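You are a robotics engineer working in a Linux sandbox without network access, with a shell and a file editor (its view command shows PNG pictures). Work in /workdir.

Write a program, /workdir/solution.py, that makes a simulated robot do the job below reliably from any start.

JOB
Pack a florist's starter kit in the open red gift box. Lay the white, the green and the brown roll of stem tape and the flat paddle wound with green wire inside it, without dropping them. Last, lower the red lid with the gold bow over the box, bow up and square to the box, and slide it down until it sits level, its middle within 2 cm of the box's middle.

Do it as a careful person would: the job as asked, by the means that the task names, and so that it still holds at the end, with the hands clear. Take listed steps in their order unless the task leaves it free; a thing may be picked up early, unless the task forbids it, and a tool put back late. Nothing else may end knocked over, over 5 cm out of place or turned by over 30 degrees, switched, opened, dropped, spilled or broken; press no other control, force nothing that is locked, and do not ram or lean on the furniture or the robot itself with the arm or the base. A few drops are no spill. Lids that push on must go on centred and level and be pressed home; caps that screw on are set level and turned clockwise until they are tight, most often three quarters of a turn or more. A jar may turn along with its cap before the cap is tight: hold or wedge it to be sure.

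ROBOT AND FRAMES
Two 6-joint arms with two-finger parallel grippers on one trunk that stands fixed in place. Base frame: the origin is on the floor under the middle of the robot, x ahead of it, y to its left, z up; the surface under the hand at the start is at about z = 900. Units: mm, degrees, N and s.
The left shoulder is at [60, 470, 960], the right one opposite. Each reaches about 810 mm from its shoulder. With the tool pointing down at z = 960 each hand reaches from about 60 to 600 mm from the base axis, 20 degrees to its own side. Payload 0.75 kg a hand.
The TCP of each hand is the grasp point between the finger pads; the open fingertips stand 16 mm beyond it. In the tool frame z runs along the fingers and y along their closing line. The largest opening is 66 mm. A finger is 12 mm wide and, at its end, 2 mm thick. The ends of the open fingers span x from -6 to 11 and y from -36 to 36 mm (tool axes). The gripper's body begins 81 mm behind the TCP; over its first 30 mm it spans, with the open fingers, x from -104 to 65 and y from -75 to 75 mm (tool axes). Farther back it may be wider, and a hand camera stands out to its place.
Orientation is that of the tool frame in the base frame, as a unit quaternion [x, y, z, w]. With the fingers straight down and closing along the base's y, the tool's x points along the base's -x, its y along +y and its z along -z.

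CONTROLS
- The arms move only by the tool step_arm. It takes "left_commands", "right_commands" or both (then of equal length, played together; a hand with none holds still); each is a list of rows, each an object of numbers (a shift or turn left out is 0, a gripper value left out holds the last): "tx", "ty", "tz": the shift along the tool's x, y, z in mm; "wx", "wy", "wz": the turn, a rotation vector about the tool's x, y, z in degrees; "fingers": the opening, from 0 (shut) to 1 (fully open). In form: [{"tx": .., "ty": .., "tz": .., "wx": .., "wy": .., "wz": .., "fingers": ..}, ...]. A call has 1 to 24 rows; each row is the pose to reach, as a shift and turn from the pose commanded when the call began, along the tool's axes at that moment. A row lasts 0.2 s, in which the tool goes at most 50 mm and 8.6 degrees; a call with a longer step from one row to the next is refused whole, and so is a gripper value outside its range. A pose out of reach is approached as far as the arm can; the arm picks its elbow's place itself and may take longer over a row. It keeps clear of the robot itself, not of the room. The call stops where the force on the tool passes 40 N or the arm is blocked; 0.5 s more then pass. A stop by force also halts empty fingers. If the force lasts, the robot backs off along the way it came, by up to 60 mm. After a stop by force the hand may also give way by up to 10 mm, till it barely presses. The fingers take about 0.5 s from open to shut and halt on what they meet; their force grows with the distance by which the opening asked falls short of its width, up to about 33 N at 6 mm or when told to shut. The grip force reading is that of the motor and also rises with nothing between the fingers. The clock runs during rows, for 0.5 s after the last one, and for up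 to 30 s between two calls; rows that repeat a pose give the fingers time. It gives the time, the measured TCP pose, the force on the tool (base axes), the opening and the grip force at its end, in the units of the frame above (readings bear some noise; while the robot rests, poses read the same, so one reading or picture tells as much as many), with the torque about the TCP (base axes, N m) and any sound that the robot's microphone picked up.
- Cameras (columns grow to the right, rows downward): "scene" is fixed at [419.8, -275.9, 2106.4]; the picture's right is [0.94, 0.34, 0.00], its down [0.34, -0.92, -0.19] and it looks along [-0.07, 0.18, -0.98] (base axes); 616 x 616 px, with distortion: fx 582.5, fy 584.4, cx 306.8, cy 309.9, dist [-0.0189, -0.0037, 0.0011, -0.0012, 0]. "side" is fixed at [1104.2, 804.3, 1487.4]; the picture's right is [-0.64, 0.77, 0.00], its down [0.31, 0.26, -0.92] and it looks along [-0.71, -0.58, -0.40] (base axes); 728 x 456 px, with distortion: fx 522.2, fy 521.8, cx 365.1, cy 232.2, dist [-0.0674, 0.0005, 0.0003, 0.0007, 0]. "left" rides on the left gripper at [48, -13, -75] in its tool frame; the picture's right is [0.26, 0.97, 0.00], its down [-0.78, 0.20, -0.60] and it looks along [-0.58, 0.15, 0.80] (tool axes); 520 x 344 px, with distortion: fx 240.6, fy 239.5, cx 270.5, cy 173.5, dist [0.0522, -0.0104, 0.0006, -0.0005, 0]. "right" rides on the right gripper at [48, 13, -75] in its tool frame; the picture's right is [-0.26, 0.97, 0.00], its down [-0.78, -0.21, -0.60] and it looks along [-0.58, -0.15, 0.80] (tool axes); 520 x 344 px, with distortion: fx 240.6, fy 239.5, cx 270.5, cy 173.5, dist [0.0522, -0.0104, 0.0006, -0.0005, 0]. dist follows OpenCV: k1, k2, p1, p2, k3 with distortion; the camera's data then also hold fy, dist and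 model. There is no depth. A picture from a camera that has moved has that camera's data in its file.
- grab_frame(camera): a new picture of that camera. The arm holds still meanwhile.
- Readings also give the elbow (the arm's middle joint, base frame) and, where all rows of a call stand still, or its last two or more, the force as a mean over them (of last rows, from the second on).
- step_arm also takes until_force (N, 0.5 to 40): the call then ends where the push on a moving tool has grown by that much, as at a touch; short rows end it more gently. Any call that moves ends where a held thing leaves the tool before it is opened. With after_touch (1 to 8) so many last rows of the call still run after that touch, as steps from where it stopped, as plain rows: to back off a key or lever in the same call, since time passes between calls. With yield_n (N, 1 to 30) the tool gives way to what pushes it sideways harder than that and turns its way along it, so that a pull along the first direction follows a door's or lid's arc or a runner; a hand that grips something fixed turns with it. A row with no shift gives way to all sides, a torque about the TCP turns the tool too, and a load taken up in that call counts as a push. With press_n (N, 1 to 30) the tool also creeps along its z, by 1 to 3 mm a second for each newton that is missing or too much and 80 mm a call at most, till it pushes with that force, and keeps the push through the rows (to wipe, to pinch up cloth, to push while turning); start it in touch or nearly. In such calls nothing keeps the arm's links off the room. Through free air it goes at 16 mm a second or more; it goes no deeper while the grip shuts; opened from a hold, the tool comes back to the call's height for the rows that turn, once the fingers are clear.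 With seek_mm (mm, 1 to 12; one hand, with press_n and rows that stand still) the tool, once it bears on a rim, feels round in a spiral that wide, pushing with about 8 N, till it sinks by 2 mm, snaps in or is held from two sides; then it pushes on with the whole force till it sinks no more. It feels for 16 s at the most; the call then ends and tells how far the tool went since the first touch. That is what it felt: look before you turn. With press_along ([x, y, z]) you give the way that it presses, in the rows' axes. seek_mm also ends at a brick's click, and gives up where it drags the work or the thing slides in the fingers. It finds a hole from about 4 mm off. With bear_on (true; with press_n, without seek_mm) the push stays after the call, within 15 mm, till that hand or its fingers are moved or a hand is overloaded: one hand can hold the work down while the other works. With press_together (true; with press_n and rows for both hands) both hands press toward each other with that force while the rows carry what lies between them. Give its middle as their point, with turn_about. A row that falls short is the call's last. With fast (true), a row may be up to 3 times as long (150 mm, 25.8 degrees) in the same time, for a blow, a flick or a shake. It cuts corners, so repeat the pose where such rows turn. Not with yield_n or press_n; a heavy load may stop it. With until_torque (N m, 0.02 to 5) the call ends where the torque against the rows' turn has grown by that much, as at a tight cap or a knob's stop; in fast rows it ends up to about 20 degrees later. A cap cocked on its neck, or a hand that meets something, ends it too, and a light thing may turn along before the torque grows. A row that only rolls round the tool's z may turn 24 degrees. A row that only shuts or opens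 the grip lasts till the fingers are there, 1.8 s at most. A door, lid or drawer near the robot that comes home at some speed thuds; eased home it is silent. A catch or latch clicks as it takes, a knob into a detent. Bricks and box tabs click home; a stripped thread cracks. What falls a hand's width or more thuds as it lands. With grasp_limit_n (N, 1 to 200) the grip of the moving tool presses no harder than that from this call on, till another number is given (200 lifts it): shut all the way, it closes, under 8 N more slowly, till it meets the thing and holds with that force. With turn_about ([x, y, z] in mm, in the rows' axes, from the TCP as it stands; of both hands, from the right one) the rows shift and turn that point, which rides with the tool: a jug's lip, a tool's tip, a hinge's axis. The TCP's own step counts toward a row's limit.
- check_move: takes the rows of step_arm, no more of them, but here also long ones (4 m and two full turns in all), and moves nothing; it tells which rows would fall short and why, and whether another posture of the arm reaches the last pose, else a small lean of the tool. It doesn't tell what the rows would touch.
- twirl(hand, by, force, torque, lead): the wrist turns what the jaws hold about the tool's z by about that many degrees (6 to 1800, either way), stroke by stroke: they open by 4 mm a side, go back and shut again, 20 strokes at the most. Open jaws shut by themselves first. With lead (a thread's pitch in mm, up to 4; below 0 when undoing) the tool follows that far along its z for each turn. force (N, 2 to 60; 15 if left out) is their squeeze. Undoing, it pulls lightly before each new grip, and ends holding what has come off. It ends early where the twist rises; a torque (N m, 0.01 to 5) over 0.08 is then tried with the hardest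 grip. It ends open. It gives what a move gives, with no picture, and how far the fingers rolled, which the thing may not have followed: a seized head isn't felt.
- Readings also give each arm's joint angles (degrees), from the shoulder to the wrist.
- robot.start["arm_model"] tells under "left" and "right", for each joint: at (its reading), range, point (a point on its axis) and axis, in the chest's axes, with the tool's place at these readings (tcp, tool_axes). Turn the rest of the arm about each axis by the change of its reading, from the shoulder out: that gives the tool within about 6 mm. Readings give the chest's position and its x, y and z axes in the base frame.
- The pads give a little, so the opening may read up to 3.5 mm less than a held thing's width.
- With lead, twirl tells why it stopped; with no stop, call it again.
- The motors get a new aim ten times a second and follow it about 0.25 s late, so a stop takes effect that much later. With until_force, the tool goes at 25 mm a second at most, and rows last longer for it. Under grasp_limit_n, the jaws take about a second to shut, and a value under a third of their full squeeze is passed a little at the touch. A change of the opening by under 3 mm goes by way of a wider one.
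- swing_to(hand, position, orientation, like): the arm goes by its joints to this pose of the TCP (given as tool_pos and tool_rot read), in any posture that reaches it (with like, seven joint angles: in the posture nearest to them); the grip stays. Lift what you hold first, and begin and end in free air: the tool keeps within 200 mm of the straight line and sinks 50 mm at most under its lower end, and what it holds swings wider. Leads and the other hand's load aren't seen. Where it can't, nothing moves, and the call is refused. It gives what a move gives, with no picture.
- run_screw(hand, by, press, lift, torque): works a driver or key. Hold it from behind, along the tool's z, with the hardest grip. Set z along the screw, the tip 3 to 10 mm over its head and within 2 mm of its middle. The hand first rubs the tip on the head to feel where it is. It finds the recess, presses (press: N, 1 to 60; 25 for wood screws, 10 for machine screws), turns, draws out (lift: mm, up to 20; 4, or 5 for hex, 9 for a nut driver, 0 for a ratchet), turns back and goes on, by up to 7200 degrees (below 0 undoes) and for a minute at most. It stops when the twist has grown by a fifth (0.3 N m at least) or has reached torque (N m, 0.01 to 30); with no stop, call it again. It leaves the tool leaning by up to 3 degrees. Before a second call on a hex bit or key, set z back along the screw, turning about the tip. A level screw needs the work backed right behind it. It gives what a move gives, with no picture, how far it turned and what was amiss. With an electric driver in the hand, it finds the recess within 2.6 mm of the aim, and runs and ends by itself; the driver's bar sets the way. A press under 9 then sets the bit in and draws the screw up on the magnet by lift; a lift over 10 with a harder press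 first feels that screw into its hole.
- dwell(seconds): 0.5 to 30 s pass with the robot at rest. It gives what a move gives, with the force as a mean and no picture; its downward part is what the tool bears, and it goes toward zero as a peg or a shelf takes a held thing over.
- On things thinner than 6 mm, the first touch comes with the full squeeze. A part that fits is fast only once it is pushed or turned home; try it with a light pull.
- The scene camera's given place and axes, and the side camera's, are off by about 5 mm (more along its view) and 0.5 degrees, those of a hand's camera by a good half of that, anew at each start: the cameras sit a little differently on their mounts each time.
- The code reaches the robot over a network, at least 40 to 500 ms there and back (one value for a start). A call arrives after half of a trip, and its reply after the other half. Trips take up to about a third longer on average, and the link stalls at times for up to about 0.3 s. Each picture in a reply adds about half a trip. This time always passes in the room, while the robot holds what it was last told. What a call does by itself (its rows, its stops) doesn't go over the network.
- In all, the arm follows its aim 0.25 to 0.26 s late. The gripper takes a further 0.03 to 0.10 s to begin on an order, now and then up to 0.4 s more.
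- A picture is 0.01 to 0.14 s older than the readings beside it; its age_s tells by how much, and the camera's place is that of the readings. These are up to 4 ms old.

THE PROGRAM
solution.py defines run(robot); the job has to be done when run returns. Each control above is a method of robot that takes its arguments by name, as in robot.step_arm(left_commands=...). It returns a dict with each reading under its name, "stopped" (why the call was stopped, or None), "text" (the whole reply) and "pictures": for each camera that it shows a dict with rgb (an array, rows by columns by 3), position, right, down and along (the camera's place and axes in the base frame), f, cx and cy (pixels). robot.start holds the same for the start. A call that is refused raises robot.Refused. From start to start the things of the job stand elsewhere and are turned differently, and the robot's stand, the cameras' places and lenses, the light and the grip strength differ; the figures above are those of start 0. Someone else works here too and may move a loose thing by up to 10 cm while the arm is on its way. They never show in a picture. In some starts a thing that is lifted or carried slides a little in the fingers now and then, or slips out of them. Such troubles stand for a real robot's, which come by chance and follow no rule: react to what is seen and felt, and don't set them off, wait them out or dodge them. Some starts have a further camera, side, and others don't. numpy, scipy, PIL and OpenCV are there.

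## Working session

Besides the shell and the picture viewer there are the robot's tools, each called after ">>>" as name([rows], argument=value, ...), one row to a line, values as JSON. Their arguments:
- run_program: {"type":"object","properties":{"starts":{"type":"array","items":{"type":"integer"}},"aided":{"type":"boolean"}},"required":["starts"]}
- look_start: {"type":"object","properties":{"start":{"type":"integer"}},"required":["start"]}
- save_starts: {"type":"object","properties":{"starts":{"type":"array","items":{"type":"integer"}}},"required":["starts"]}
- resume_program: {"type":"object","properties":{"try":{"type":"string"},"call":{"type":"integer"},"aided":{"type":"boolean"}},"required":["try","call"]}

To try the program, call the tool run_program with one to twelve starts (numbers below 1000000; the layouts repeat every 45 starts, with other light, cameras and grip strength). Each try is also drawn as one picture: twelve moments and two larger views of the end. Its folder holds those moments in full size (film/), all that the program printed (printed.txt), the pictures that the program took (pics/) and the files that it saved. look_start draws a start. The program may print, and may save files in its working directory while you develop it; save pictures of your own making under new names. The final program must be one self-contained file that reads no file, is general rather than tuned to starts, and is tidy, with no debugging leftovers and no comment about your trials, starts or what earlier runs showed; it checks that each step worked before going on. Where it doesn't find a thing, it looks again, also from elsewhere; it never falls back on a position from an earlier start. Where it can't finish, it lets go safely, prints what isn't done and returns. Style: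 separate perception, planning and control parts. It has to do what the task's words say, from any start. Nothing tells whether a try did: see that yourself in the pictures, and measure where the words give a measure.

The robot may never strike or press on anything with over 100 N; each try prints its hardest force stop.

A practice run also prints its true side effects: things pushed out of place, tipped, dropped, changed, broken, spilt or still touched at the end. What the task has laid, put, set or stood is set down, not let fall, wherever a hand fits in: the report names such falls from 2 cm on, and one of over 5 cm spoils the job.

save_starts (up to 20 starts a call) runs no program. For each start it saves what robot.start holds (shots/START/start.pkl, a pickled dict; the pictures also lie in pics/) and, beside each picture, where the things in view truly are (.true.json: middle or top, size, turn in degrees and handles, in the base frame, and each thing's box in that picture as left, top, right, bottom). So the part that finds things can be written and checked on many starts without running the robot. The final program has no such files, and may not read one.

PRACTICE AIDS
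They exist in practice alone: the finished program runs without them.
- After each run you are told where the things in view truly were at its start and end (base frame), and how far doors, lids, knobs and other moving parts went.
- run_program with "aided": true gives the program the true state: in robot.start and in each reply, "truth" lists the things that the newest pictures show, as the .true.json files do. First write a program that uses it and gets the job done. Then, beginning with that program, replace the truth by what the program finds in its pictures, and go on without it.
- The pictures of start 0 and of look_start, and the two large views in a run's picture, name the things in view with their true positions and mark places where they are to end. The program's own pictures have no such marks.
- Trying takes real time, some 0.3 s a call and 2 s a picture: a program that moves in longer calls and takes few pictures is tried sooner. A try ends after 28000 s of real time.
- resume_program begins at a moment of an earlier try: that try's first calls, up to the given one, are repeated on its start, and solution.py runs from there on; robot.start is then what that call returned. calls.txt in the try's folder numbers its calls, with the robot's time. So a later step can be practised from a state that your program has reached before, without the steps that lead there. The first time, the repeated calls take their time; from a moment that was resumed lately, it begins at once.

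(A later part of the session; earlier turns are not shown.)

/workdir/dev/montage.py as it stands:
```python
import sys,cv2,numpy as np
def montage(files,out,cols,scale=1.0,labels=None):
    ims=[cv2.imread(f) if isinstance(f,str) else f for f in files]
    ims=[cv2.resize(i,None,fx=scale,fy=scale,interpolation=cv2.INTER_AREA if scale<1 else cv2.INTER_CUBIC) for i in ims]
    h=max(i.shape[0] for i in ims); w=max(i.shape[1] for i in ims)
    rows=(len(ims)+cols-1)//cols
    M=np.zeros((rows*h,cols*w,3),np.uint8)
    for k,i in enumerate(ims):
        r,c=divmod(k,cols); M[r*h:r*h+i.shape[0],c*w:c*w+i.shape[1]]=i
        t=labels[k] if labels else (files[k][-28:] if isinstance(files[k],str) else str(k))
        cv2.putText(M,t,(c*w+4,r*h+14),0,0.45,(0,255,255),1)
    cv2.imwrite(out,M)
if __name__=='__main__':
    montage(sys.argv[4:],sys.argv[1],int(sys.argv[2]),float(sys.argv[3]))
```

```bash
cd /workdir; cat runs/011_start0/log.txt | cut -c1-330
```

```text
[5] survey box(529.8 23.8 900.0 y66.1 t0.0)T(536 28 z900-972 y156 t0) lid(524.5 -319.6 900.0 y146.2 t0.0)T(527 -317 z900-952 y-34 t0) white(579.5 196.6 900.0 y-0.0 t0.0)T(587 200 z900-913 y-23 t0) green(470.9 208.7 900.0 y0.0 t0.0)T(478 215 z900-913 y2 t0) brown(309.3 60.0 900.0 y-0.0 t0.0)T(315 67 z900-913 y165 t0) paddle(346.6
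[7] look box:206/210 white:51/57 green:102/115 brown:10/19 paddle:15/27 c4 dh [-10.1 -7.6 0.0 -3.3 0.3 -0.7]
[11] look box:198/216 lid:75/81 white:13/13 brown:27/70 paddle:57/76 c5 dh [-4.9 -9.9 -0.1 -0.5 1.7 5.1]
[14] survey
[14] === PLAN white roll left lean 22 final True merit 2.5 end (510.6 32.3 903.5 y-23.9 t0.0) stretch 540 577 2s
[17] look box:46/59 white:158/158 c5 dh [-1.4 4.7 -1.4 0.5 0.1 0.1] white d[1.2 -1.1 -0.0 0.0 -0.0 0.0] (580.7 195.5 900.0 y-30.0 t0.0) T(587 200 z900-913 y-23 t0)
[18]   miss [-0.2 1.1 -1.1 -0.1 -0.2 -0.3] F [3.0 -0.8 6.8] w 38.8
[19] look box:35/49 white:188/194 c1 dh [0.1 0.4 1.2 0.1 0.1 -0.0] white d[-0.1 0.3 -0.0 -0.0 -0.0 0.0] (580.6 195.8 900.0 y-30.0 t0.0) T(587 200 z900-913 y-23 t0)
[20]   miss [0.2 0.0 1.1 0.4 -0.5 0.0] F [3.6 -1.5 5.9] w 38.8
[21] look box:2/17 white:201/204 c0 dh [-0.1 0.0 0.2 0.1 0.0 -0.0] white d[0.4 0.3 -0.0 -0.0 -0.0 0.0] (581.0 196.1 900.0 y-30.0 t0.0) T(587 200 z900-913 y-23 t0)
[22]   miss [-0.1 0.1 1.7 -0.1 -0.1 0.1] F [3.0 -0.7 6.2] w 38.8
[23]   opening 0 22.0
[24]   miss [-0.6 0.5 10.5 -0.4 -0.6 0.2] F [0.8 0.1 -9.3] w 22.0
[25] look box:4/16 white:179/180 c0 dh [-0.1 -0.1 0.2 -0.0 0.0 -0.0] white d[0.7 0.3 -0.1 -0.2 0.0 -0.4] (580.8 196.3 914.5 y-29.8 t0.7) T(587 201 z915-928 y-24 t1)
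[27] look box:123/123 lid:26/30 white:156/180 c3 dh [0.6 0.3 1.7 0.1 -0.2 0.2] white d[0.0 0.0 -0.0 -0.2 0.1 -0.6] (512.4 31.8 1014.3 y-23.0 t8.4) T(517 37 z1007-1032 y-18 t9) box d[-0.0 -0.1 -0.0 0.0 0.0 -0.1] (529.7 23.7 900.0 y66.0 t0.0) T(536 28 z900-972 y156 t0)
[28]   miss [-0.2 0.7 -0.9 0.3 0.4 0.3] F [-20.3 18.8 -3.5] w 22.2
[29] look box:62/87 white:57/78 c1 dh [-0.1 0.0 -0.8 0.1 0.2 0.0] white d[0.7 0.3 -1.1 -0.4 -0.0 0.3] (509.8 32.3 918.4 y-24.4 t0.5) T(516 36 z917-931 y-19 t1) box d[0.1 -0.0 0.0 -0.0 -0.0 0.1] (529.8 23.7 900.0 y66.1 t0.0) T(536 28 z900-972 y156 t0)
[30]   miss [0.8 -0.3 -4.3 -0.3 0.0 0.0] F [-11.2 10.1 4.3] w 22.2
[31]   opening 39 39.0
[32]   miss [-0.7 -1.8 9.1 -0.8 -0.7 -0.2] F [-0.8 -0.4 -8.2] w 39.0
[33] look box:83/123 white:177/191 c2 dh [0.6 -0.2 -0.1 -0.1 -0.4 -0.0] white d[-0.7 -0.9 0.0 -0.0 -0.0 0.0] (511.2 31.2 903.5 y-23.9 t0.0) T(516 36 z904-917 y-19 t0)
[37] survey
[37] === PLAN green roll left lean 32 final True merit 4.8 end (516.9 29.4 916.6 y-23.9 t0.0) stretch 408 551 3s
[39] look box:66/66 green:107/112 c2 dh [-1.3 -0.2 0.7 0.0 -0.1 -0.2] green d[-0.7 1.8 -0.0 0.0 0.0 -0.0] (470.1 210.5 900.0 y-30.0 t0.0) T(478 215 z900-913 y2 t0)
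[40]   miss [-0.6 -0.2 0.3 -0.0 -0.2 -0.1] F [2.0 -2.0 6.3] w 39.0
[41] look box:42/42 green:176/186 c0 dh [-0.3 0.4 0.3 0.1 0.0 -0.0] green d[-0.4 0.1 -0.0 0.0 -0.0 0.0] (469.8 210.6 900.0 y-30.0 t0.0) T(478 215 z900-913 y2 t0)
[42]   miss [0.0 -0.9 -0.2 -0.1 0.1 -0.0] F [1.2 -0.2 6.1] w 39.0
[43] look box:30/30 green:171/191 c0 dh [-0.0 -0.0 0.2 -0.0 0.0 -0.0] green d[0.1 -0.1 -0.0 -0.0 -0.0 0.0] (469.9 210.5 900.0 y-30.0 t0.0) T(478 215 z900-913 y2 t0)
[44]   miss [-0.1 1.0 -0.2 -0.1 0.2 0.2] F [2.7 -1.4 6.7] w 39.0
[45]   opening 0 22.8
[46]   miss [-0.3 0.1 4.0 -0.2 -0.1 0.2] F [0.2 0.8 -10.5] w 22.8
[47] look box:28/29 green:140/167 c1 dh [0.2 -0.1 0.3 -0.1 -0.0 0.0] green d[0.7 -1.2 -0.2 0.0 -0.2 0.3] (469.0 209.7 921.0 y-30.4 t0.3) T(477 215 z921-934 y-1 t0)
[49] look box:136/137 lid:18/18 white:23/23 green:150/171 c1 dh [0.0 0.3 0.6 -0.0 -0.1 0.2] green d[0.0 -0.3 0.2 0.6 -0.7 -0.1] (515.2 28.4 1006.7 y-24.1 t1.2) T(520 34 z1006-1020 y5 t1) box d[0.3 -0.2 -0.0 0.0 0.0 0.0] (530.0 23.6 900.0 y66.1 t0.0) T(536 28 z900-972 y155 t0)
[50]   miss [-1.0 -0.8 0.5 -0.2 0.0 -0.0] F [1.9 -3.7 5.4] w 22.7
[51] look box:68/87 white:0/4 green:89/121 c2 dh [0.3 -0.1 -0.8 0.1 0.3 0.0] green d[0.2 0.2 -0.3 -0.4 0.2 -0.1] (518.2 30.4 929.4 y-23.5 t0.7) T(523 35 z929-943 y5 t1) box d[-0.5 0.3 0.0 -0.0 -0.0 -0.1] (529.5 23.8 900.0 y66.0 t0.0) T(536 28 z900-972 y155 t0)
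[52]   miss [-1.6 0.5 -2.5 0.1 0.0 -0.5] F [11.2 -11.7 13.8] w 22.7
[53]   opening 39 39.6
[54]   miss [0.1 0.8 8.5 -0.3 -0.6 0.2] F [0.7 -1.3 -8.0] w 39.6
[55] look box:69/114 white:9/10 green:173/183 c2 dh [0.5 0.7 -0.2 0.0 -0.2 -0.0] green d[-0.1 -1.9 0.0 -0.0 -0.0 0.0] (518.4 28.7 916.6 y-24.0 t0.0) T(523 32 z917-930 y7 t0)
[59] survey
[59] === PLAN brown roll left lean 32 final True merit 4.4 end (517.1 29.3 929.7 y-23.9 t0.0) stretch 399 555 5s
[62] look box:248/253 lid:90/101 brown:103/112 paddle:1/7 c3 dh [-0.8 -0.9 0.8 -0.2 -0.0 0.2] brown d[-1.1 0.9 0.0 0.0 0.0 -0.0] (308.2 60.7 900.0 y-60.0 t0.0) T(315 67 z900-913 y165 t0)
[63]   miss [0.5 0.3 0.4 -0.1 -0.1 0.2] F [-0.3 -3.0 6.7] w 39.6
[64] look box:245/247 lid:71/83 brown:163/188 paddle:8/16 c0 dh [0.2 -0.4 0.0 0.0 -0.1 -0.0] brown d[-0.2 0.4 0.0 -0.0 -0.0 -0.0] (307.9 61.1 900.0 y-60.0 t0.0) T(315 67 z900-913 y165 t0)
[65]   miss [-0.1 0.9 0.6 -0.1 -0.0 0.1] F [0.7 -2.3 6.0] w 39.6
[66] look box:187/219 lid:60/87 brown:151/194 paddle:8/17 c0 dh [-0.1 0.4 0.3 0.0 0.1 0.1] brown d[-0.1 -0.0 -0.0 -0.0 -0.0 0.0] (307.8 61.1 900.0 y-60.0 t0.0) T(315 67 z900-913 y165 t0)
[67]   miss [-0.1 -0.3 -1.4 -0.2 -0.0 -0.1] F [0.6 -1.7 7.6] w 39.6
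[68]   opening 0 22.1
[69]   miss [-0.3 -0.9 1.8 -0.3 0.1 -0.1] F [-0.8 -0.5 -10.4] w 22.1
[70] look box:215/217 lid:48/58 brown:105/172 c1 dh [0.2 -0.2 0.0 -0.0 -0.0 -0.0] brown d[1.1 0.3 -0.6 0.1 -1.2 -0.5] (308.0 63.1 923.0 y-59.6 t1.0) T(315 70 z923-937 y161 t0)
[72] look box:153/166 lid:18/18 green:55/55 brown:146/174 c1 dh [-0.4 0.1 0.1 -0.1 -0.1 -0.1] brown d[-0.1 -0.1 0.2 -0.4 -0.2 -0.6] (515.1 28.2 1003.4 y-23.7 t0.5) T(520 33 z1003-1016 y-164 t0) box d[0.3 -0.2 -0.0 0.0 0.0 0.2] (530.3 23.4 900.0 y66.4 t0.0) T(536 28 z900-972 y156 t0)
[73]   miss [-1.4 -0.4 -1.3 -0.1 -0.1 0.0] F [2.0 -2.5 5.9] w 22.1
[74] look box:50/76 white:12/14 green:23/29 brown:150/168 c2 dh [0.2 0.1 -1.0 0.0 0.1 0.0] brown d[-0.1 -0.0 0.1 -1.0 0.3 -0.4] (519.2 29.5 943.9 y-22.8 t0.9) T(524 34 z944-958 y-163 t1) box d[-0.6 -0.2 0.0 0.0 -0.0 -0.3] (529.7 23.2 900.0 y66.0 t0.0) T(536 28 z900-972 y156 t0)
[75]   miss [-0.8 0.7 -1.8 0.4 0.2 -0.4] F [16.6 -18.3 5.7] w 22.1
[76]   opening 39 39.2
[77]   miss [-0.6 -0.6 7.5 -0.5 -0.4 -0.4] F [-1.0 0.0 -9.0] w 39.2
[78] look box:98/142 white:3/4 green:0/11 brown:169/180 c2 dh [-0.4 -0.2 0.7 -0.1 0.2 -0.1] brown d[-0.9 -0.9 0.0 -0.0 0.0 -0.0] (517.4 27.7 929.7 y-24.0 t0.0) T(523 32 z930-943 y-164 t0)
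[82] survey
[82] === PLAN paddle right lean 39 final True merit 3.9 end (514.4 22.8 942.8 y66.1 t0.0) stretch 339 558 7s
[84] look box:173/268 paddle:84/93 c4 dh [1.7 0.9 1.5 0.8 0.7 -0.2] paddle d[-1.8 -1.1 0.0 0.0 -0.0 -0.1] (344.8 -133.4 900.0 y74.4 t0.0) T(351 -126 z900-918 y-106 t0)
[85]   miss [-0.6 -0.3 0.9 0.0 -0.2 0.2] F [1.8 0.2 6.7] w 64.1
[86] look box:114/175 paddle:91/178 c29 dh [-2.4 0.4 0.4 -0.0 0.0 1.9] paddle d[-2.7 2.2 -0.0 -0.0 0.0 1.9] (342.1 -131.2 900.0 y76.3 t0.0) T(351 -126 z900-918 y-106 t0)
[87]   miss [1.0 -0.2 -0.1 -0.0 0.1 -0.2] F [2.4 -0.4 6.8] w 64.1
[88] look box:102/117 paddle:90/183 c1 dh [-0.6 -0.8 0.4 0.0 0.0 0.2] paddle d[-0.6 -0.2 -0.0 0.0 -0.0 -0.1] (341.4 -131.4 900.0 y76.1 t0.0) T(351 -126 z900-918 y-106 t0)
[89]   miss [-0.0 -0.1 -0.4 -0.0 -0.2 -0.2] F [2.1 -0.4 6.0] w 64.1
[90]   opening 0 49.4
[91]   miss [0.1 -0.3 1.6 -0.1 -0.2 0.2] F [0.2 -0.3 -11.0] w 49.4
[92] look box:70/83 paddle:103/174 c0 dh [-0.2 -0.1 0.0 -0.0 0.0 0.1] paddle d[0.4 0.2 -0.6 -0.3 -0.0 -0.3] (340.7 -131.8 923.7 y76.5 t0.3) T(351 -126 z923-942 y-106 t0)
[94] look box:101/163 white:0/4 green:6/10 brown:119/120 paddle:146/172 c8 dh [2.2 -1.7 3.2 0.2 0.1 -0.2] paddle d[-0.3 -0.0 0.7 -0.0 -0.3 0.2] (517.1 19.6 1003.5 y65.7 t0.4) T(525 24 z1003-1022 y-116 t1) box d[-1.8 0.9 -0.0 -0.0 -0.0 0.9] (528.2 24.4 900.0 y67.0 t0.0) T(536 28 z900-972 y155 t0)
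[95]   miss [0.5 -1.2 4.2 0.3 -0.1 0.0] F [-2.4 -1.6 2.3] w 49.4
[96] look box:55/198 white:0/4 green:0/1 brown:12/12 paddle:56/118 c1 dh [0.0 0.0 0.0 0.0 0.0 0.0] paddle d[0.0 0.0 0.0 0.0 0.0 0.0] (512.1 24.5 952.5 y67.0 t0.3) T(520 29 z952-971 y-115 t1) box d[0.0 0.0 0.0 0.0 0.0 0.0] (528.2 24.4 900.0 y67.0 t0.0) T(536 28 z900-972 y155 t0)
[96] TROUBLE the box isn't where it was expected
[97]   miss [1.0 0.1 -2.9 -0.3 0.1 -0.3] F [-21.4 -19.8 -8.7] w 49.4
[97] PRINT Trying again: the box isn't where it was expected
[98] survey
[98] === PLAN paddle right lean 39 final True merit 6.3 end (514.4 23.1 942.8 y65.9 t0.0) stretch 580 559 3s
[100] look box:81/145 white:3/6 green:7/12 brown:118/121 paddle:144/172 c3 dh [0.8 -0.5 -0.0 0.0 0.2 -0.2] paddle d[0.1 -0.1 0.0 -0.0 0.0 0.1] (515.8 21.4 999.1 y65.5 t0.7) T(523 26 z998-1018 y-116 t1) box d[-1.0 0.5 0.0 -0.0 -0.0 1.0] (529.0 24.3 900.0 y66.9 t0.0) T(536 28 z900-972 y155 t0)
[101]   miss [-1.4 -0.8 1.4 0.3 -0.2 0.2] F [17.4 18.2 1.7] w 49.4
[102] look box:65/202 white:0/7 green:1/3 brown:12/17 paddle:86/171 c1 dh [0.0 0.0 0.0 0.0 0.0 0.0] paddle d[0.0 0.0 0.0 0.0 0.0 0.0] (514.8 24.0 955.3 y66.6 t0.4) T(522 29 z954-974 y-115 t1) box d[0.0 0.0 0.0 0.0 0.0 0.0] (529.0 24.3 900.0 y66.9 t0.0) T(536 28 z900-972 y155 t0)
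[102] TROUBLE the box isn't where it was expected
[103]   miss [1.0 -0.0 -3.4 -0.6 0.3 -0.3] F [-21.4 -19.7 -8.8] w 49.4
[103] PRINT Trying again: the box isn't where it was expected
[104] survey
[104] === PLAN paddle right lean 39 final True merit 6.4 end (514.4 23.2 942.8 y65.9 t0.0) stretch 580 558 3s
[106] look box:92/163 white:1/4 green:3/9 brown:121/123 paddle:146/172 c2 dh [0.6 -0.1 0.1 -0.0 0.1 -0.1] paddle d[-0.0 0.1 -0.0 -0.1 -0.0 -0.1] (516.4 22.1 1003.5 y65.8 t0.3) T(523 27 z1003-1022 y-116 t1) box d[-0.9 0.1 -0.0 0.0 -0.0 0.8] (529.1 23.9 900.0 y66.7 t0.0) T(536 28 z900-972 y155 t0)
[107]   miss [-0.0 0.4 8.0 0.6 -0.3 0.3] F [22.5 21.0 1.5] w 49.4
[108] look box:57/182 brown:5/5 paddle:46/103 c3 dh [0.0 0.0 0.0 0.0 0.0 0.0] paddle d[0.0 0.0 0.0 0.0 0.0 0.0] (513.5 22.4 948.5 y66.4 t0.7) T(520 27 z947-967 y-115 t1) box d[0.0 0.0 0.0 0.0 0.0 0.0] (529.1 23.9 900.0 y66.7 t0.0) T(536 28 z900-972 y155 t0)
[108] TROUBLE the paddle isn't where it was expected
[109]   miss [0.8 -1.0 -4.6 -0.4 0.3 0.1] F [-13.7 -14.5 -6.9] w 49.4
[109] PRINT Trying again: the paddle isn't where it was expected
[110] survey
[110] === PLAN paddle right lean 39 final True merit 6.5 end (514.4 23.2 942.8 y65.8 t0.0) stretch 580 557 3s
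[112] look box:89/150 white:3/5 green:4/9 brown:123/125 paddle:139/172 c1 dh [0.2 -0.1 0.1 0.0 0.0 -0.1] paddle d[0.1 0.1 -0.2 -0.1 0.0 0.0] (513.2 24.1 1003.3 y66.2 t0.3) T(519 29 z1002-1022 y-115 t1) box d[-0.4 0.2 -0.0 -0.0 -0.0 0.7] (529.7 24.1 900.0 y66.5 t0.0) T(536 28 z900-972 y155 t0)
[113]   miss [0.3 0.1 1.8 0.1 -0.5 -0.1] F [10.8 10.7 -1.4] w 49.4
[114] look box:57/206 white:0/5 green:0/2 brown:10/14 paddle:59/121 c3 dh [0.0 0.0 0.0 0.0 0.0 0.0] paddle d[0.0 0.0 0.0 0.0 0.0 0.0] (513.6 23.1 954.9 y66.6 t0.5) T(521 28 z954-973 y-115 t1) box d[0.0 0.0 0.0 0.0 0.0 0.0] (529.7 24.1 900.0 y66.5 t0.0) T(536 28 z900-972 y155 t0)
[114] TROUBLE the box isn't where it was expected
[115]   miss [-0.9 0.5 -4.9 -0.4 0.6 0.3] F [-19.4 -18.8 -9.0] w 49.4
[115] PRINT Trying again: the box isn't where it was expected
[116] survey
[116] === PLAN paddle right lean 39 final True merit 6.5 end (514.4 23.1 942.8 y65.9 t0.0) stretch 579 557 3s
[118] look box:105/146 white:0/5 green:3/9 brown:122/124 paddle:135/173 c1 dh [0.1 -0.1 -0.1 0.0 0.1 -0.1] paddle d[-0.0 0.0 -0.0 -0.1 -0.0 0.1] (514.6 23.5 1003.1 y66.2 t0.2) T(521 28 z1002-1022 y-115 t1) box d[-0.2 0.2 0.0 -0.0 -0.0 0.5] (529.8 24.0 900.0 y66.4 t0.0) T(536 28 z900-972 y155 t0)
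[119]   miss [0.8 0.4 8.9 0.8 -0.6 0.1] F [18.7 19.3 1.0] w 49.4
[120] look box:54/174 brown:4/4 paddle:43/99 c1 dh [0.0 0.0 0.0 0.0 0.0 0.0] paddle d[0.0 0.0 0.0 0.0 0.0 0.0] (513.2 22.4 947.4 y66.2 t1.0) T(520 27 z946-967 y-115 t1) box d[0.0 0.0 0.0 0.0 0.0 0.0] (529.8 24.0 900.0 y66.4 t0.0) T(536 28 z900-972 y155 t0)
[120] TROUBLE the paddle isn't where it was expected
[121]   miss [0.8 0.2 -5.8 -0.4 0.3 -0.3] F [-21.3 -19.0 -9.8] w 49.4
[121] PRINT Trying again: the paddle isn't where it was expected
[122] survey
[122] === PLAN paddle right lean 39 final True merit 6.6 end (514.4 23.1 942.8 y65.9 t0.0) stretch 581 557 3s
[124] look box:81/138 white:4/7 green:8/14 brown:118/123 paddle:145/171 c1 dh [0.1 -0.0 0.3 0.1 0.0 -0.1] paddle d[-0.1 -0.2 0.3 0.2 0.1 0.1] (516.0 22.6 995.1 y65.1 t0.7) T(522 27 z994-1014 y-116 t1) box d[-0.2 0.1 -0.0 -0.0 -0.0 0.6] (529.9 23.8 900.0 y66.5 t0.0) T(536 28 z900-972 y155 t0)
[125]   miss [0.1 -0.8 -1.1 -0.1 0.2 -0.1] F [20.1 19.9 1.5] w 49.4
[126] look box:96/204 white:0/7 green:2/6 brown:16/19 paddle:122/174 c3 dh [0.1 -0.1 -0.2 -0.0 -0.0 -0.0] paddle d[-2.1 -0.6 -0.9 1.1 -2.6 0.1] (515.2 24.5 959.8 y65.9 t2.9) T(520 29 z957-976 y-115 t1) box d[-0.1 0.2 0.0 0.0 0.0 0.1] (529.7 24.0 900.0 y66.6 t0.0) T(536 28 z900-972 y155 t0)
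[127]   miss [0.9 -0.3 -7.2 -0.4 0.5 -0.4] F [-20.0 -17.4 -4.9] w 49.4
[128]   opening 64 64.4
[129]   miss [0.9 -0.2 -10.1 -0.5 0.5 -0.2] F [-20.7 -18.9 -8.3] w 64.4
[130] look box:88/219 white:4/6 brown:27/29 paddle:60/101 c1 dh [-0.0 0.4 0.3 0.2 0.0 0.1] paddle d[-0.9 1.4 -0.0 -0.0 0.0 1.0] (512.5 22.9 942.8 y67.6 t0.0) T(518 28 z943-961 y-114 t0)
[134] survey
[134] === PLAN lid right lean 55 final True merit 3.5 end (530.0 23.5 972.1 y66.1 t0.0) stretch 427 557 3s
[136] look lid:192/211 c15 dh [-0.4 0.5 -4.3 -0.1 0.5 -0.3] lid d[-1.9 -1.8 0.0 0.0 -0.0 0.5] (522.6 -321.4 900.0 y-33.2 t0.0) T(527 -317 z900-952 y-34 t0)
[137]   miss [0.4 -0.4 0.0 0.0 -0.1 0.1] F [1.6 1.4 5.0] w 42.2
[138] look lid:292/315 c0 dh [0.1 -0.1 -0.3 -0.1 -0.0 -0.0] lid d[-0.5 0.3 0.0 0.0 0.0 0.2] (522.1 -321.1 900.0 y-33.1 t0.0) T(527 -317 z900-952 y-34 t0)
[139]   miss [0.4 -0.5 0.1 -0.0 0.1 -0.1] F [1.2 2.4 3.9] w 42.2
[140] look lid:300/349 c0 dh [0.1 -0.1 0.2 0.1 0.1 0.0] lid d[-0.3 0.6 -0.0 -0.0 -0.0 -0.2] (521.8 -320.5 900.0 y-33.3 t0.0) T(527 -317 z900-952 y-34 t0)
[141]   miss [-0.7 0.9 0.9 0.0 0.0 -0.2] F [1.5 2.2 6.2] w 42.2
[142]   opening 0 15.1
[143]   miss [0.2 -0.5 2.5 0.1 0.0 -0.3] F [0.8 -0.3 -10.0] w 15.1
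[144] look lid:208/283 c1 dh [0.0 0.0 0.0 0.0 0.0 0.0] lid d[-0.7 -0.2 0.7 1.4 0.4 1.0] (522.4 -320.8 922.7 y-34.8 t0.3) T(527 -316 z922-975 y-36 t0)
[148] look lid:205/412 c1 dh [-0.1 -0.2 -0.3 -0.1 0.0 -0.0] lid d[0.2 -0.0 -0.2 0.9 0.2 0.6] (522.3 17.4 1016.7 y65.4 t7.0) T(525 21 z1003-1086 y65 t7) box d[0.0 0.0 0.0 0.0 0.0 0.0] (530.0 23.5 900.0 y66.1 t0.0) T(536 28 z900-972 y155 t0)
[149]   miss [0.5 -1.2 0.1 0.0 -0.0 0.1] F [4.2 1.3 6.2] w 15.1
[151] look box:16/19 lid:201/412 c1 dh [0.3 -0.3 -0.3 -0.1 -0.0 0.0] lid d[0.1 -0.1 -0.0 0.4 -0.0 0.1] (521.6 21.0 994.2 y65.8 t7.0) T(525 24 z980-1063 y65 t7) box d[-0.7 0.3 -0.0 -0.0 -0.0 -0.1] (529.3 23.8 900.0 y66.0 t0.0) T(536 28 z900-972 y155 t0)
[152]   miss [-0.3 -0.0 -0.9 0.1 -0.0 -0.0] F [2.9 2.1 5.9] w 15.1
[153]   miss [1.3 -0.7 0.6 0.1 -0.3 -0.2] F [-18.5 -12.8 -2.5] w 15.1
[154]   miss [-0.3 -0.7 -0.3 -0.6 -0.1 0.1] F [-18.1 -14.1 -2.9] w 15.1
[155]   miss [-0.6 -0.8 -3.5 -0.7 0.0 0.1] F [1.0 -0.8 7.0] w 15.1
[157] look box:30/30 lid:169/396 c0 dh [0.2 -0.1 -0.2 -0.1 0.0 0.0] lid d[0.0 0.6 0.1 0.2 0.4 -0.2] (537.1 28.2 944.3 y65.8 t0.2) T(543 32 z945-1000 y65 t1) box d[1.2 -0.5 -0.0 0.0 0.0 -0.3] (530.4 23.3 900.0 y65.6 t0.0) T(543 32 z900-972 y156 t0)
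[158]   opening 42 42.2
[159]   miss [-0.2 -2.0 7.0 -0.2 -0.4 -0.3] F [-0.6 -0.2 -8.0] w 42.2
[163] survey box(531.9 25.9 900.0 y66.0 t0.0)T(543 32 z900-972 y156 t0) lid(531.9 25.9 944.1 y66.0 t0.0)T(543 32 z946-998 y65 t0) white(513.3 33.4 903.5 y-24.0 t0.0)T(524 39 z904-917 y-18 t0) green(520.8 30.8 916.6 y-24.0 t0.0)T(524 39 z904-917 y-18 t0) brown(519.6 30.4 929.7 y-24.0 t0.0)T(530 37 z930-943 y-164 t0) paddle(514.7 
```

View /workdir/runs/011_start0/film.png

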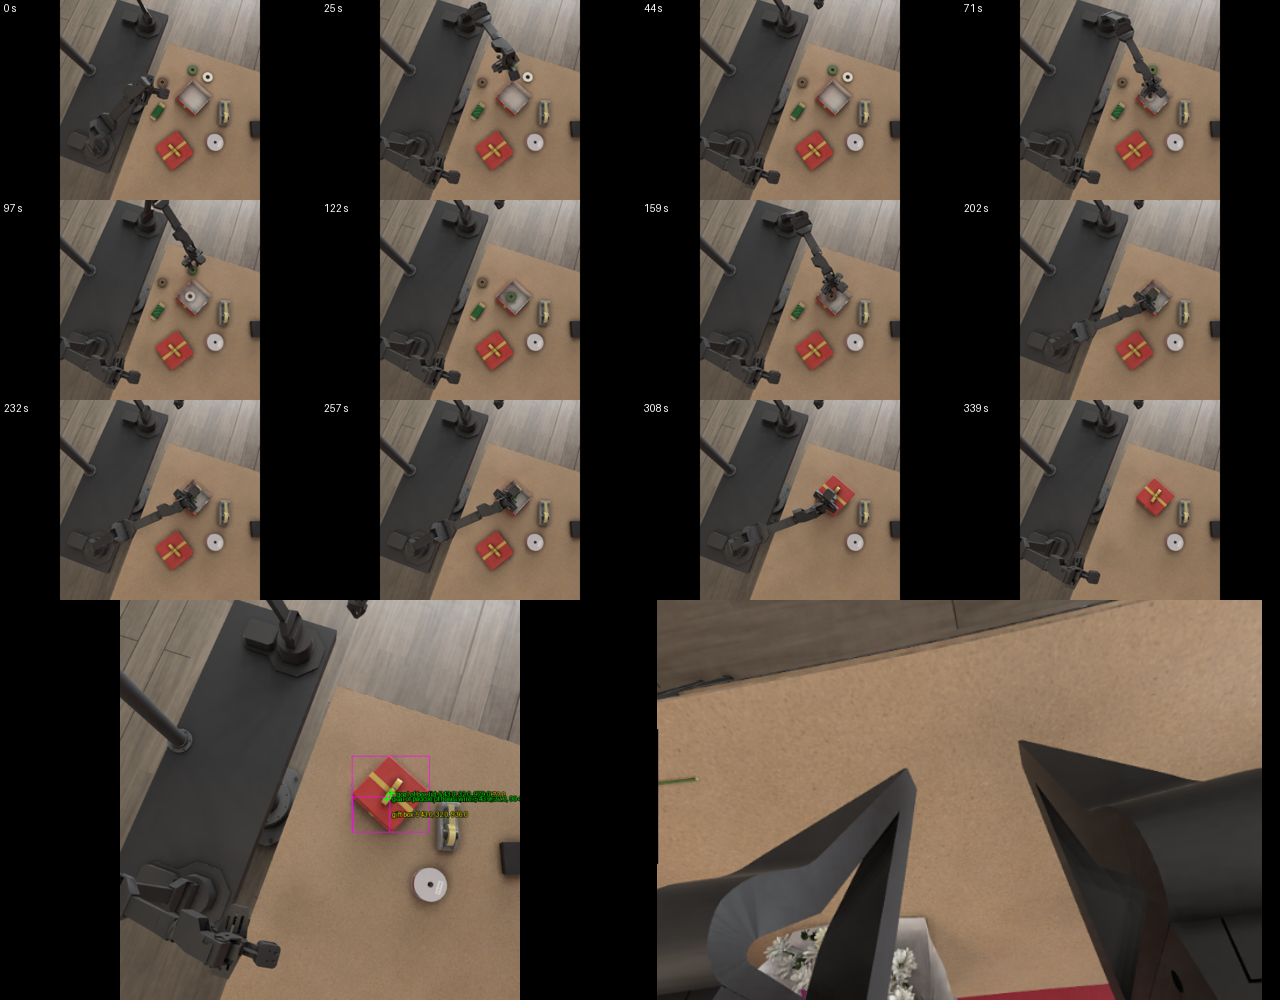

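```bash
cd /workdir; cat runs/011_start3/log.txt | cut -c1-330 | head -40
```

```text
[5] survey box(475.3 -47.8 900.0 y4.3 t0.0)T(481 -58 z900-972 y4 t0) lid(498.9 -349.0 900.0 y93.9 t0.0)T(502 -361 z900-952 y-87 t0) white(449.8 192.1 900.0 y0.0 t0.0)T(457 183 z900-913 y-70 t0) green(316.2 82.6 900.0 y0.0 t0.0)T(323 75 z900-913 y-18 t0) brown(316.3 82.6 900.0 y0.0 t0.0)T(323 75 z900-913 y-18 t0) paddle(308.0 -18
[7] look box:229/241 lid:20/20 white:85/107 green:65/121 brown:66/126 c6 dh [-4.3 19.2 1.4 1.3 2.9 -2.9]
[11] look box:186/193 lid:77/77 green:18/18 brown:14/14 paddle:25/37 c2 dh [-5.5 7.8 -0.0 -0.4 -0.4 -2.1]
[14] survey green LOSTT(323 75 z900-913 y-18 t0) brown(319.6 -33.1 900.0 y0.0 t0.0)T(325 -41 z900-913 y-38 t0)
[14] === PLAN white roll left lean 27 final True merit 0.7 end (473.8 -26.8 903.5 y-85.7 t0.0) stretch 415 583 6s
[16] look box:197/198 white:158/158 c2 dh [0.9 -0.8 -0.5 -0.1 0.0 -0.5] white d[-0.8 1.1 0.0 -0.0 -0.0 -0.0] (449.0 193.2 900.0 y-45.0 t0.0) T(457 183 z900-913 y-70 t0)
[17]   miss [-0.7 0.7 0.6 0.1 0.1 0.3] F [1.3 -0.5 7.7] w 39.1
[18] look box:157/170 white:204/207 c0 dh [0.3 -0.0 0.3 0.0 0.0 -0.0] white d[0.3 0.2 0.0 -0.0 -0.0 0.0] (449.3 193.4 900.0 y-45.0 t0.0) T(457 183 z900-913 y-70 t0)
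[19]   miss [0.1 0.5 -0.0 0.2 -0.2 -0.2] F [1.7 -0.9 7.3] w 39.1
[20] look box:130/153 white:203/205 c1 dh [-0.6 0.4 -0.6 -0.0 0.1 -0.0] white d[-0.2 0.3 0.0 -0.0 -0.0 -0.0] (449.1 193.7 900.0 y-45.0 t0.0) T(457 183 z900-913 y-70 t0)
[21]   miss [0.6 -0.3 0.2 -0.2 -0.1 0.2] F [2.1 -1.5 7.2] w 39.1
[22]   opening 0 22.3
[23]   miss [0.3 0.1 4.0 -0.3 -0.0 0.1] F [1.1 0.2 -9.5] w 22.2
[24] look box:53/63 white:155/161 c1 dh [-0.1 0.1 0.5 -0.1 -0.1 0.0] white d[1.1 -0.3 0.3 -0.3 -0.5 0.5] (447.9 194.1 920.8 y-45.4 t0.8) T(456 183 z921-934 y-68 t0)
[26] look box:112/112 lid:53/60 white:136/162 paddle:64/86 c1 dh [0.1 1.2 0.2 0.0 -0.2 -0.1] white d[-0.0 -0.0 -0.0 0.3 -0.4 0.3] (476.1 -27.2 1008.4 y-86.6 t10.0) T(481 -37 z1000-1028 y-109 t10) box d[0.8 -0.3 -0.0 0.0 0.0 0.2] (476.1 -48.0 900.0 y4.5 t0.0) T(481 -58 z900-972 y4 t0)
[27]   miss [0.7 0.4 -0.4 0.4 0.1 0.1] F [-17.2 21.1 -3.9] w 22.2
[28] look box:67/84 c1 dh [-0.0 -0.1 -0.7 0.1 0.2 0.0] white d[0.0 0.0 0.0 0.0 -0.0 0.0] (474.0 -28.0 917.5 y-85.6 t1.4) T(479 -38 z916-931 y-108 t1) box d[-0.0 0.1 0.0 -0.0 -0.0 -0.2] (476.1 -47.9 900.0 y4.3 t0.0) T(481 -58 z900-972 y4 t0)
[29]   miss [0.5 0.8 -3.5 0.3 0.0 0.1] F [-18.1 22.0 -1.8] w 21.8
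[30]   opening 39 38.9
[31]   miss [0.6 0.5 8.1 -0.7 -0.7 0.3] F [-1.5 0.7 -8.1] w 38.9
[32] look box:106/115 lid:43/45 white:129/182 c8 dh [-0.4 -0.2 2.4 -0.4 -0.1 0.1] white d[-1.4 -1.5 0.0 -0.0 -0.0 0.0] (473.3 -28.6 903.5 y-85.7 t0.0) T(479 -38 z904-917 y-109 t0)
[36] survey green(474.1 -29.5 900.0 y-0.0 t0.0)T(479 -38 z904-917 y-109 t0)
[36] === PLAN green roll None 8s
[36] TROUBLE no way found to bring the green roll to the box
[36] PRINT Trying again: no way found to bring the green roll to the box
[37] survey
[37] === PLAN green roll None 8s
[37] TROUBLE no way found to bring the green roll to the box
[37] PRINT Trying again: no way found to bring the green roll to the box
[38] survey
[38] === PLAN green roll None 9s
[38] TROUBLE no way found to bring the green roll to the box
[38] PRINT Trying again: no way found to bring the green roll to the box
[39] survey
[39] === PLAN green roll None 8s
[39] TROUBLE no way found to bring the green roll to the box
[39] PRINT Trying again: no way found to bring the green roll to the box
[40] survey
[40] === PLAN green roll None 8s
[40] TROUBLE no way found to bring the green roll to the box
```

```bash
cd /workdir; A=runs/011_start0/an; python3 dev/montage.py v/a.png 2 1 $A/086_look.jpg $A/094_look.jpg $A/096_look.jpg $A/130_look.jpg $A/151_look.jpg $A/157_look.jpg; B=runs/011_start3/an;  python3 dev/montage.py v/b.png 2 0.8 $B/005_survey.jpg $B/014_survey.jpg $B/028_look.jpg $B/036_survey.jpg
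```

```text
(no output)
```

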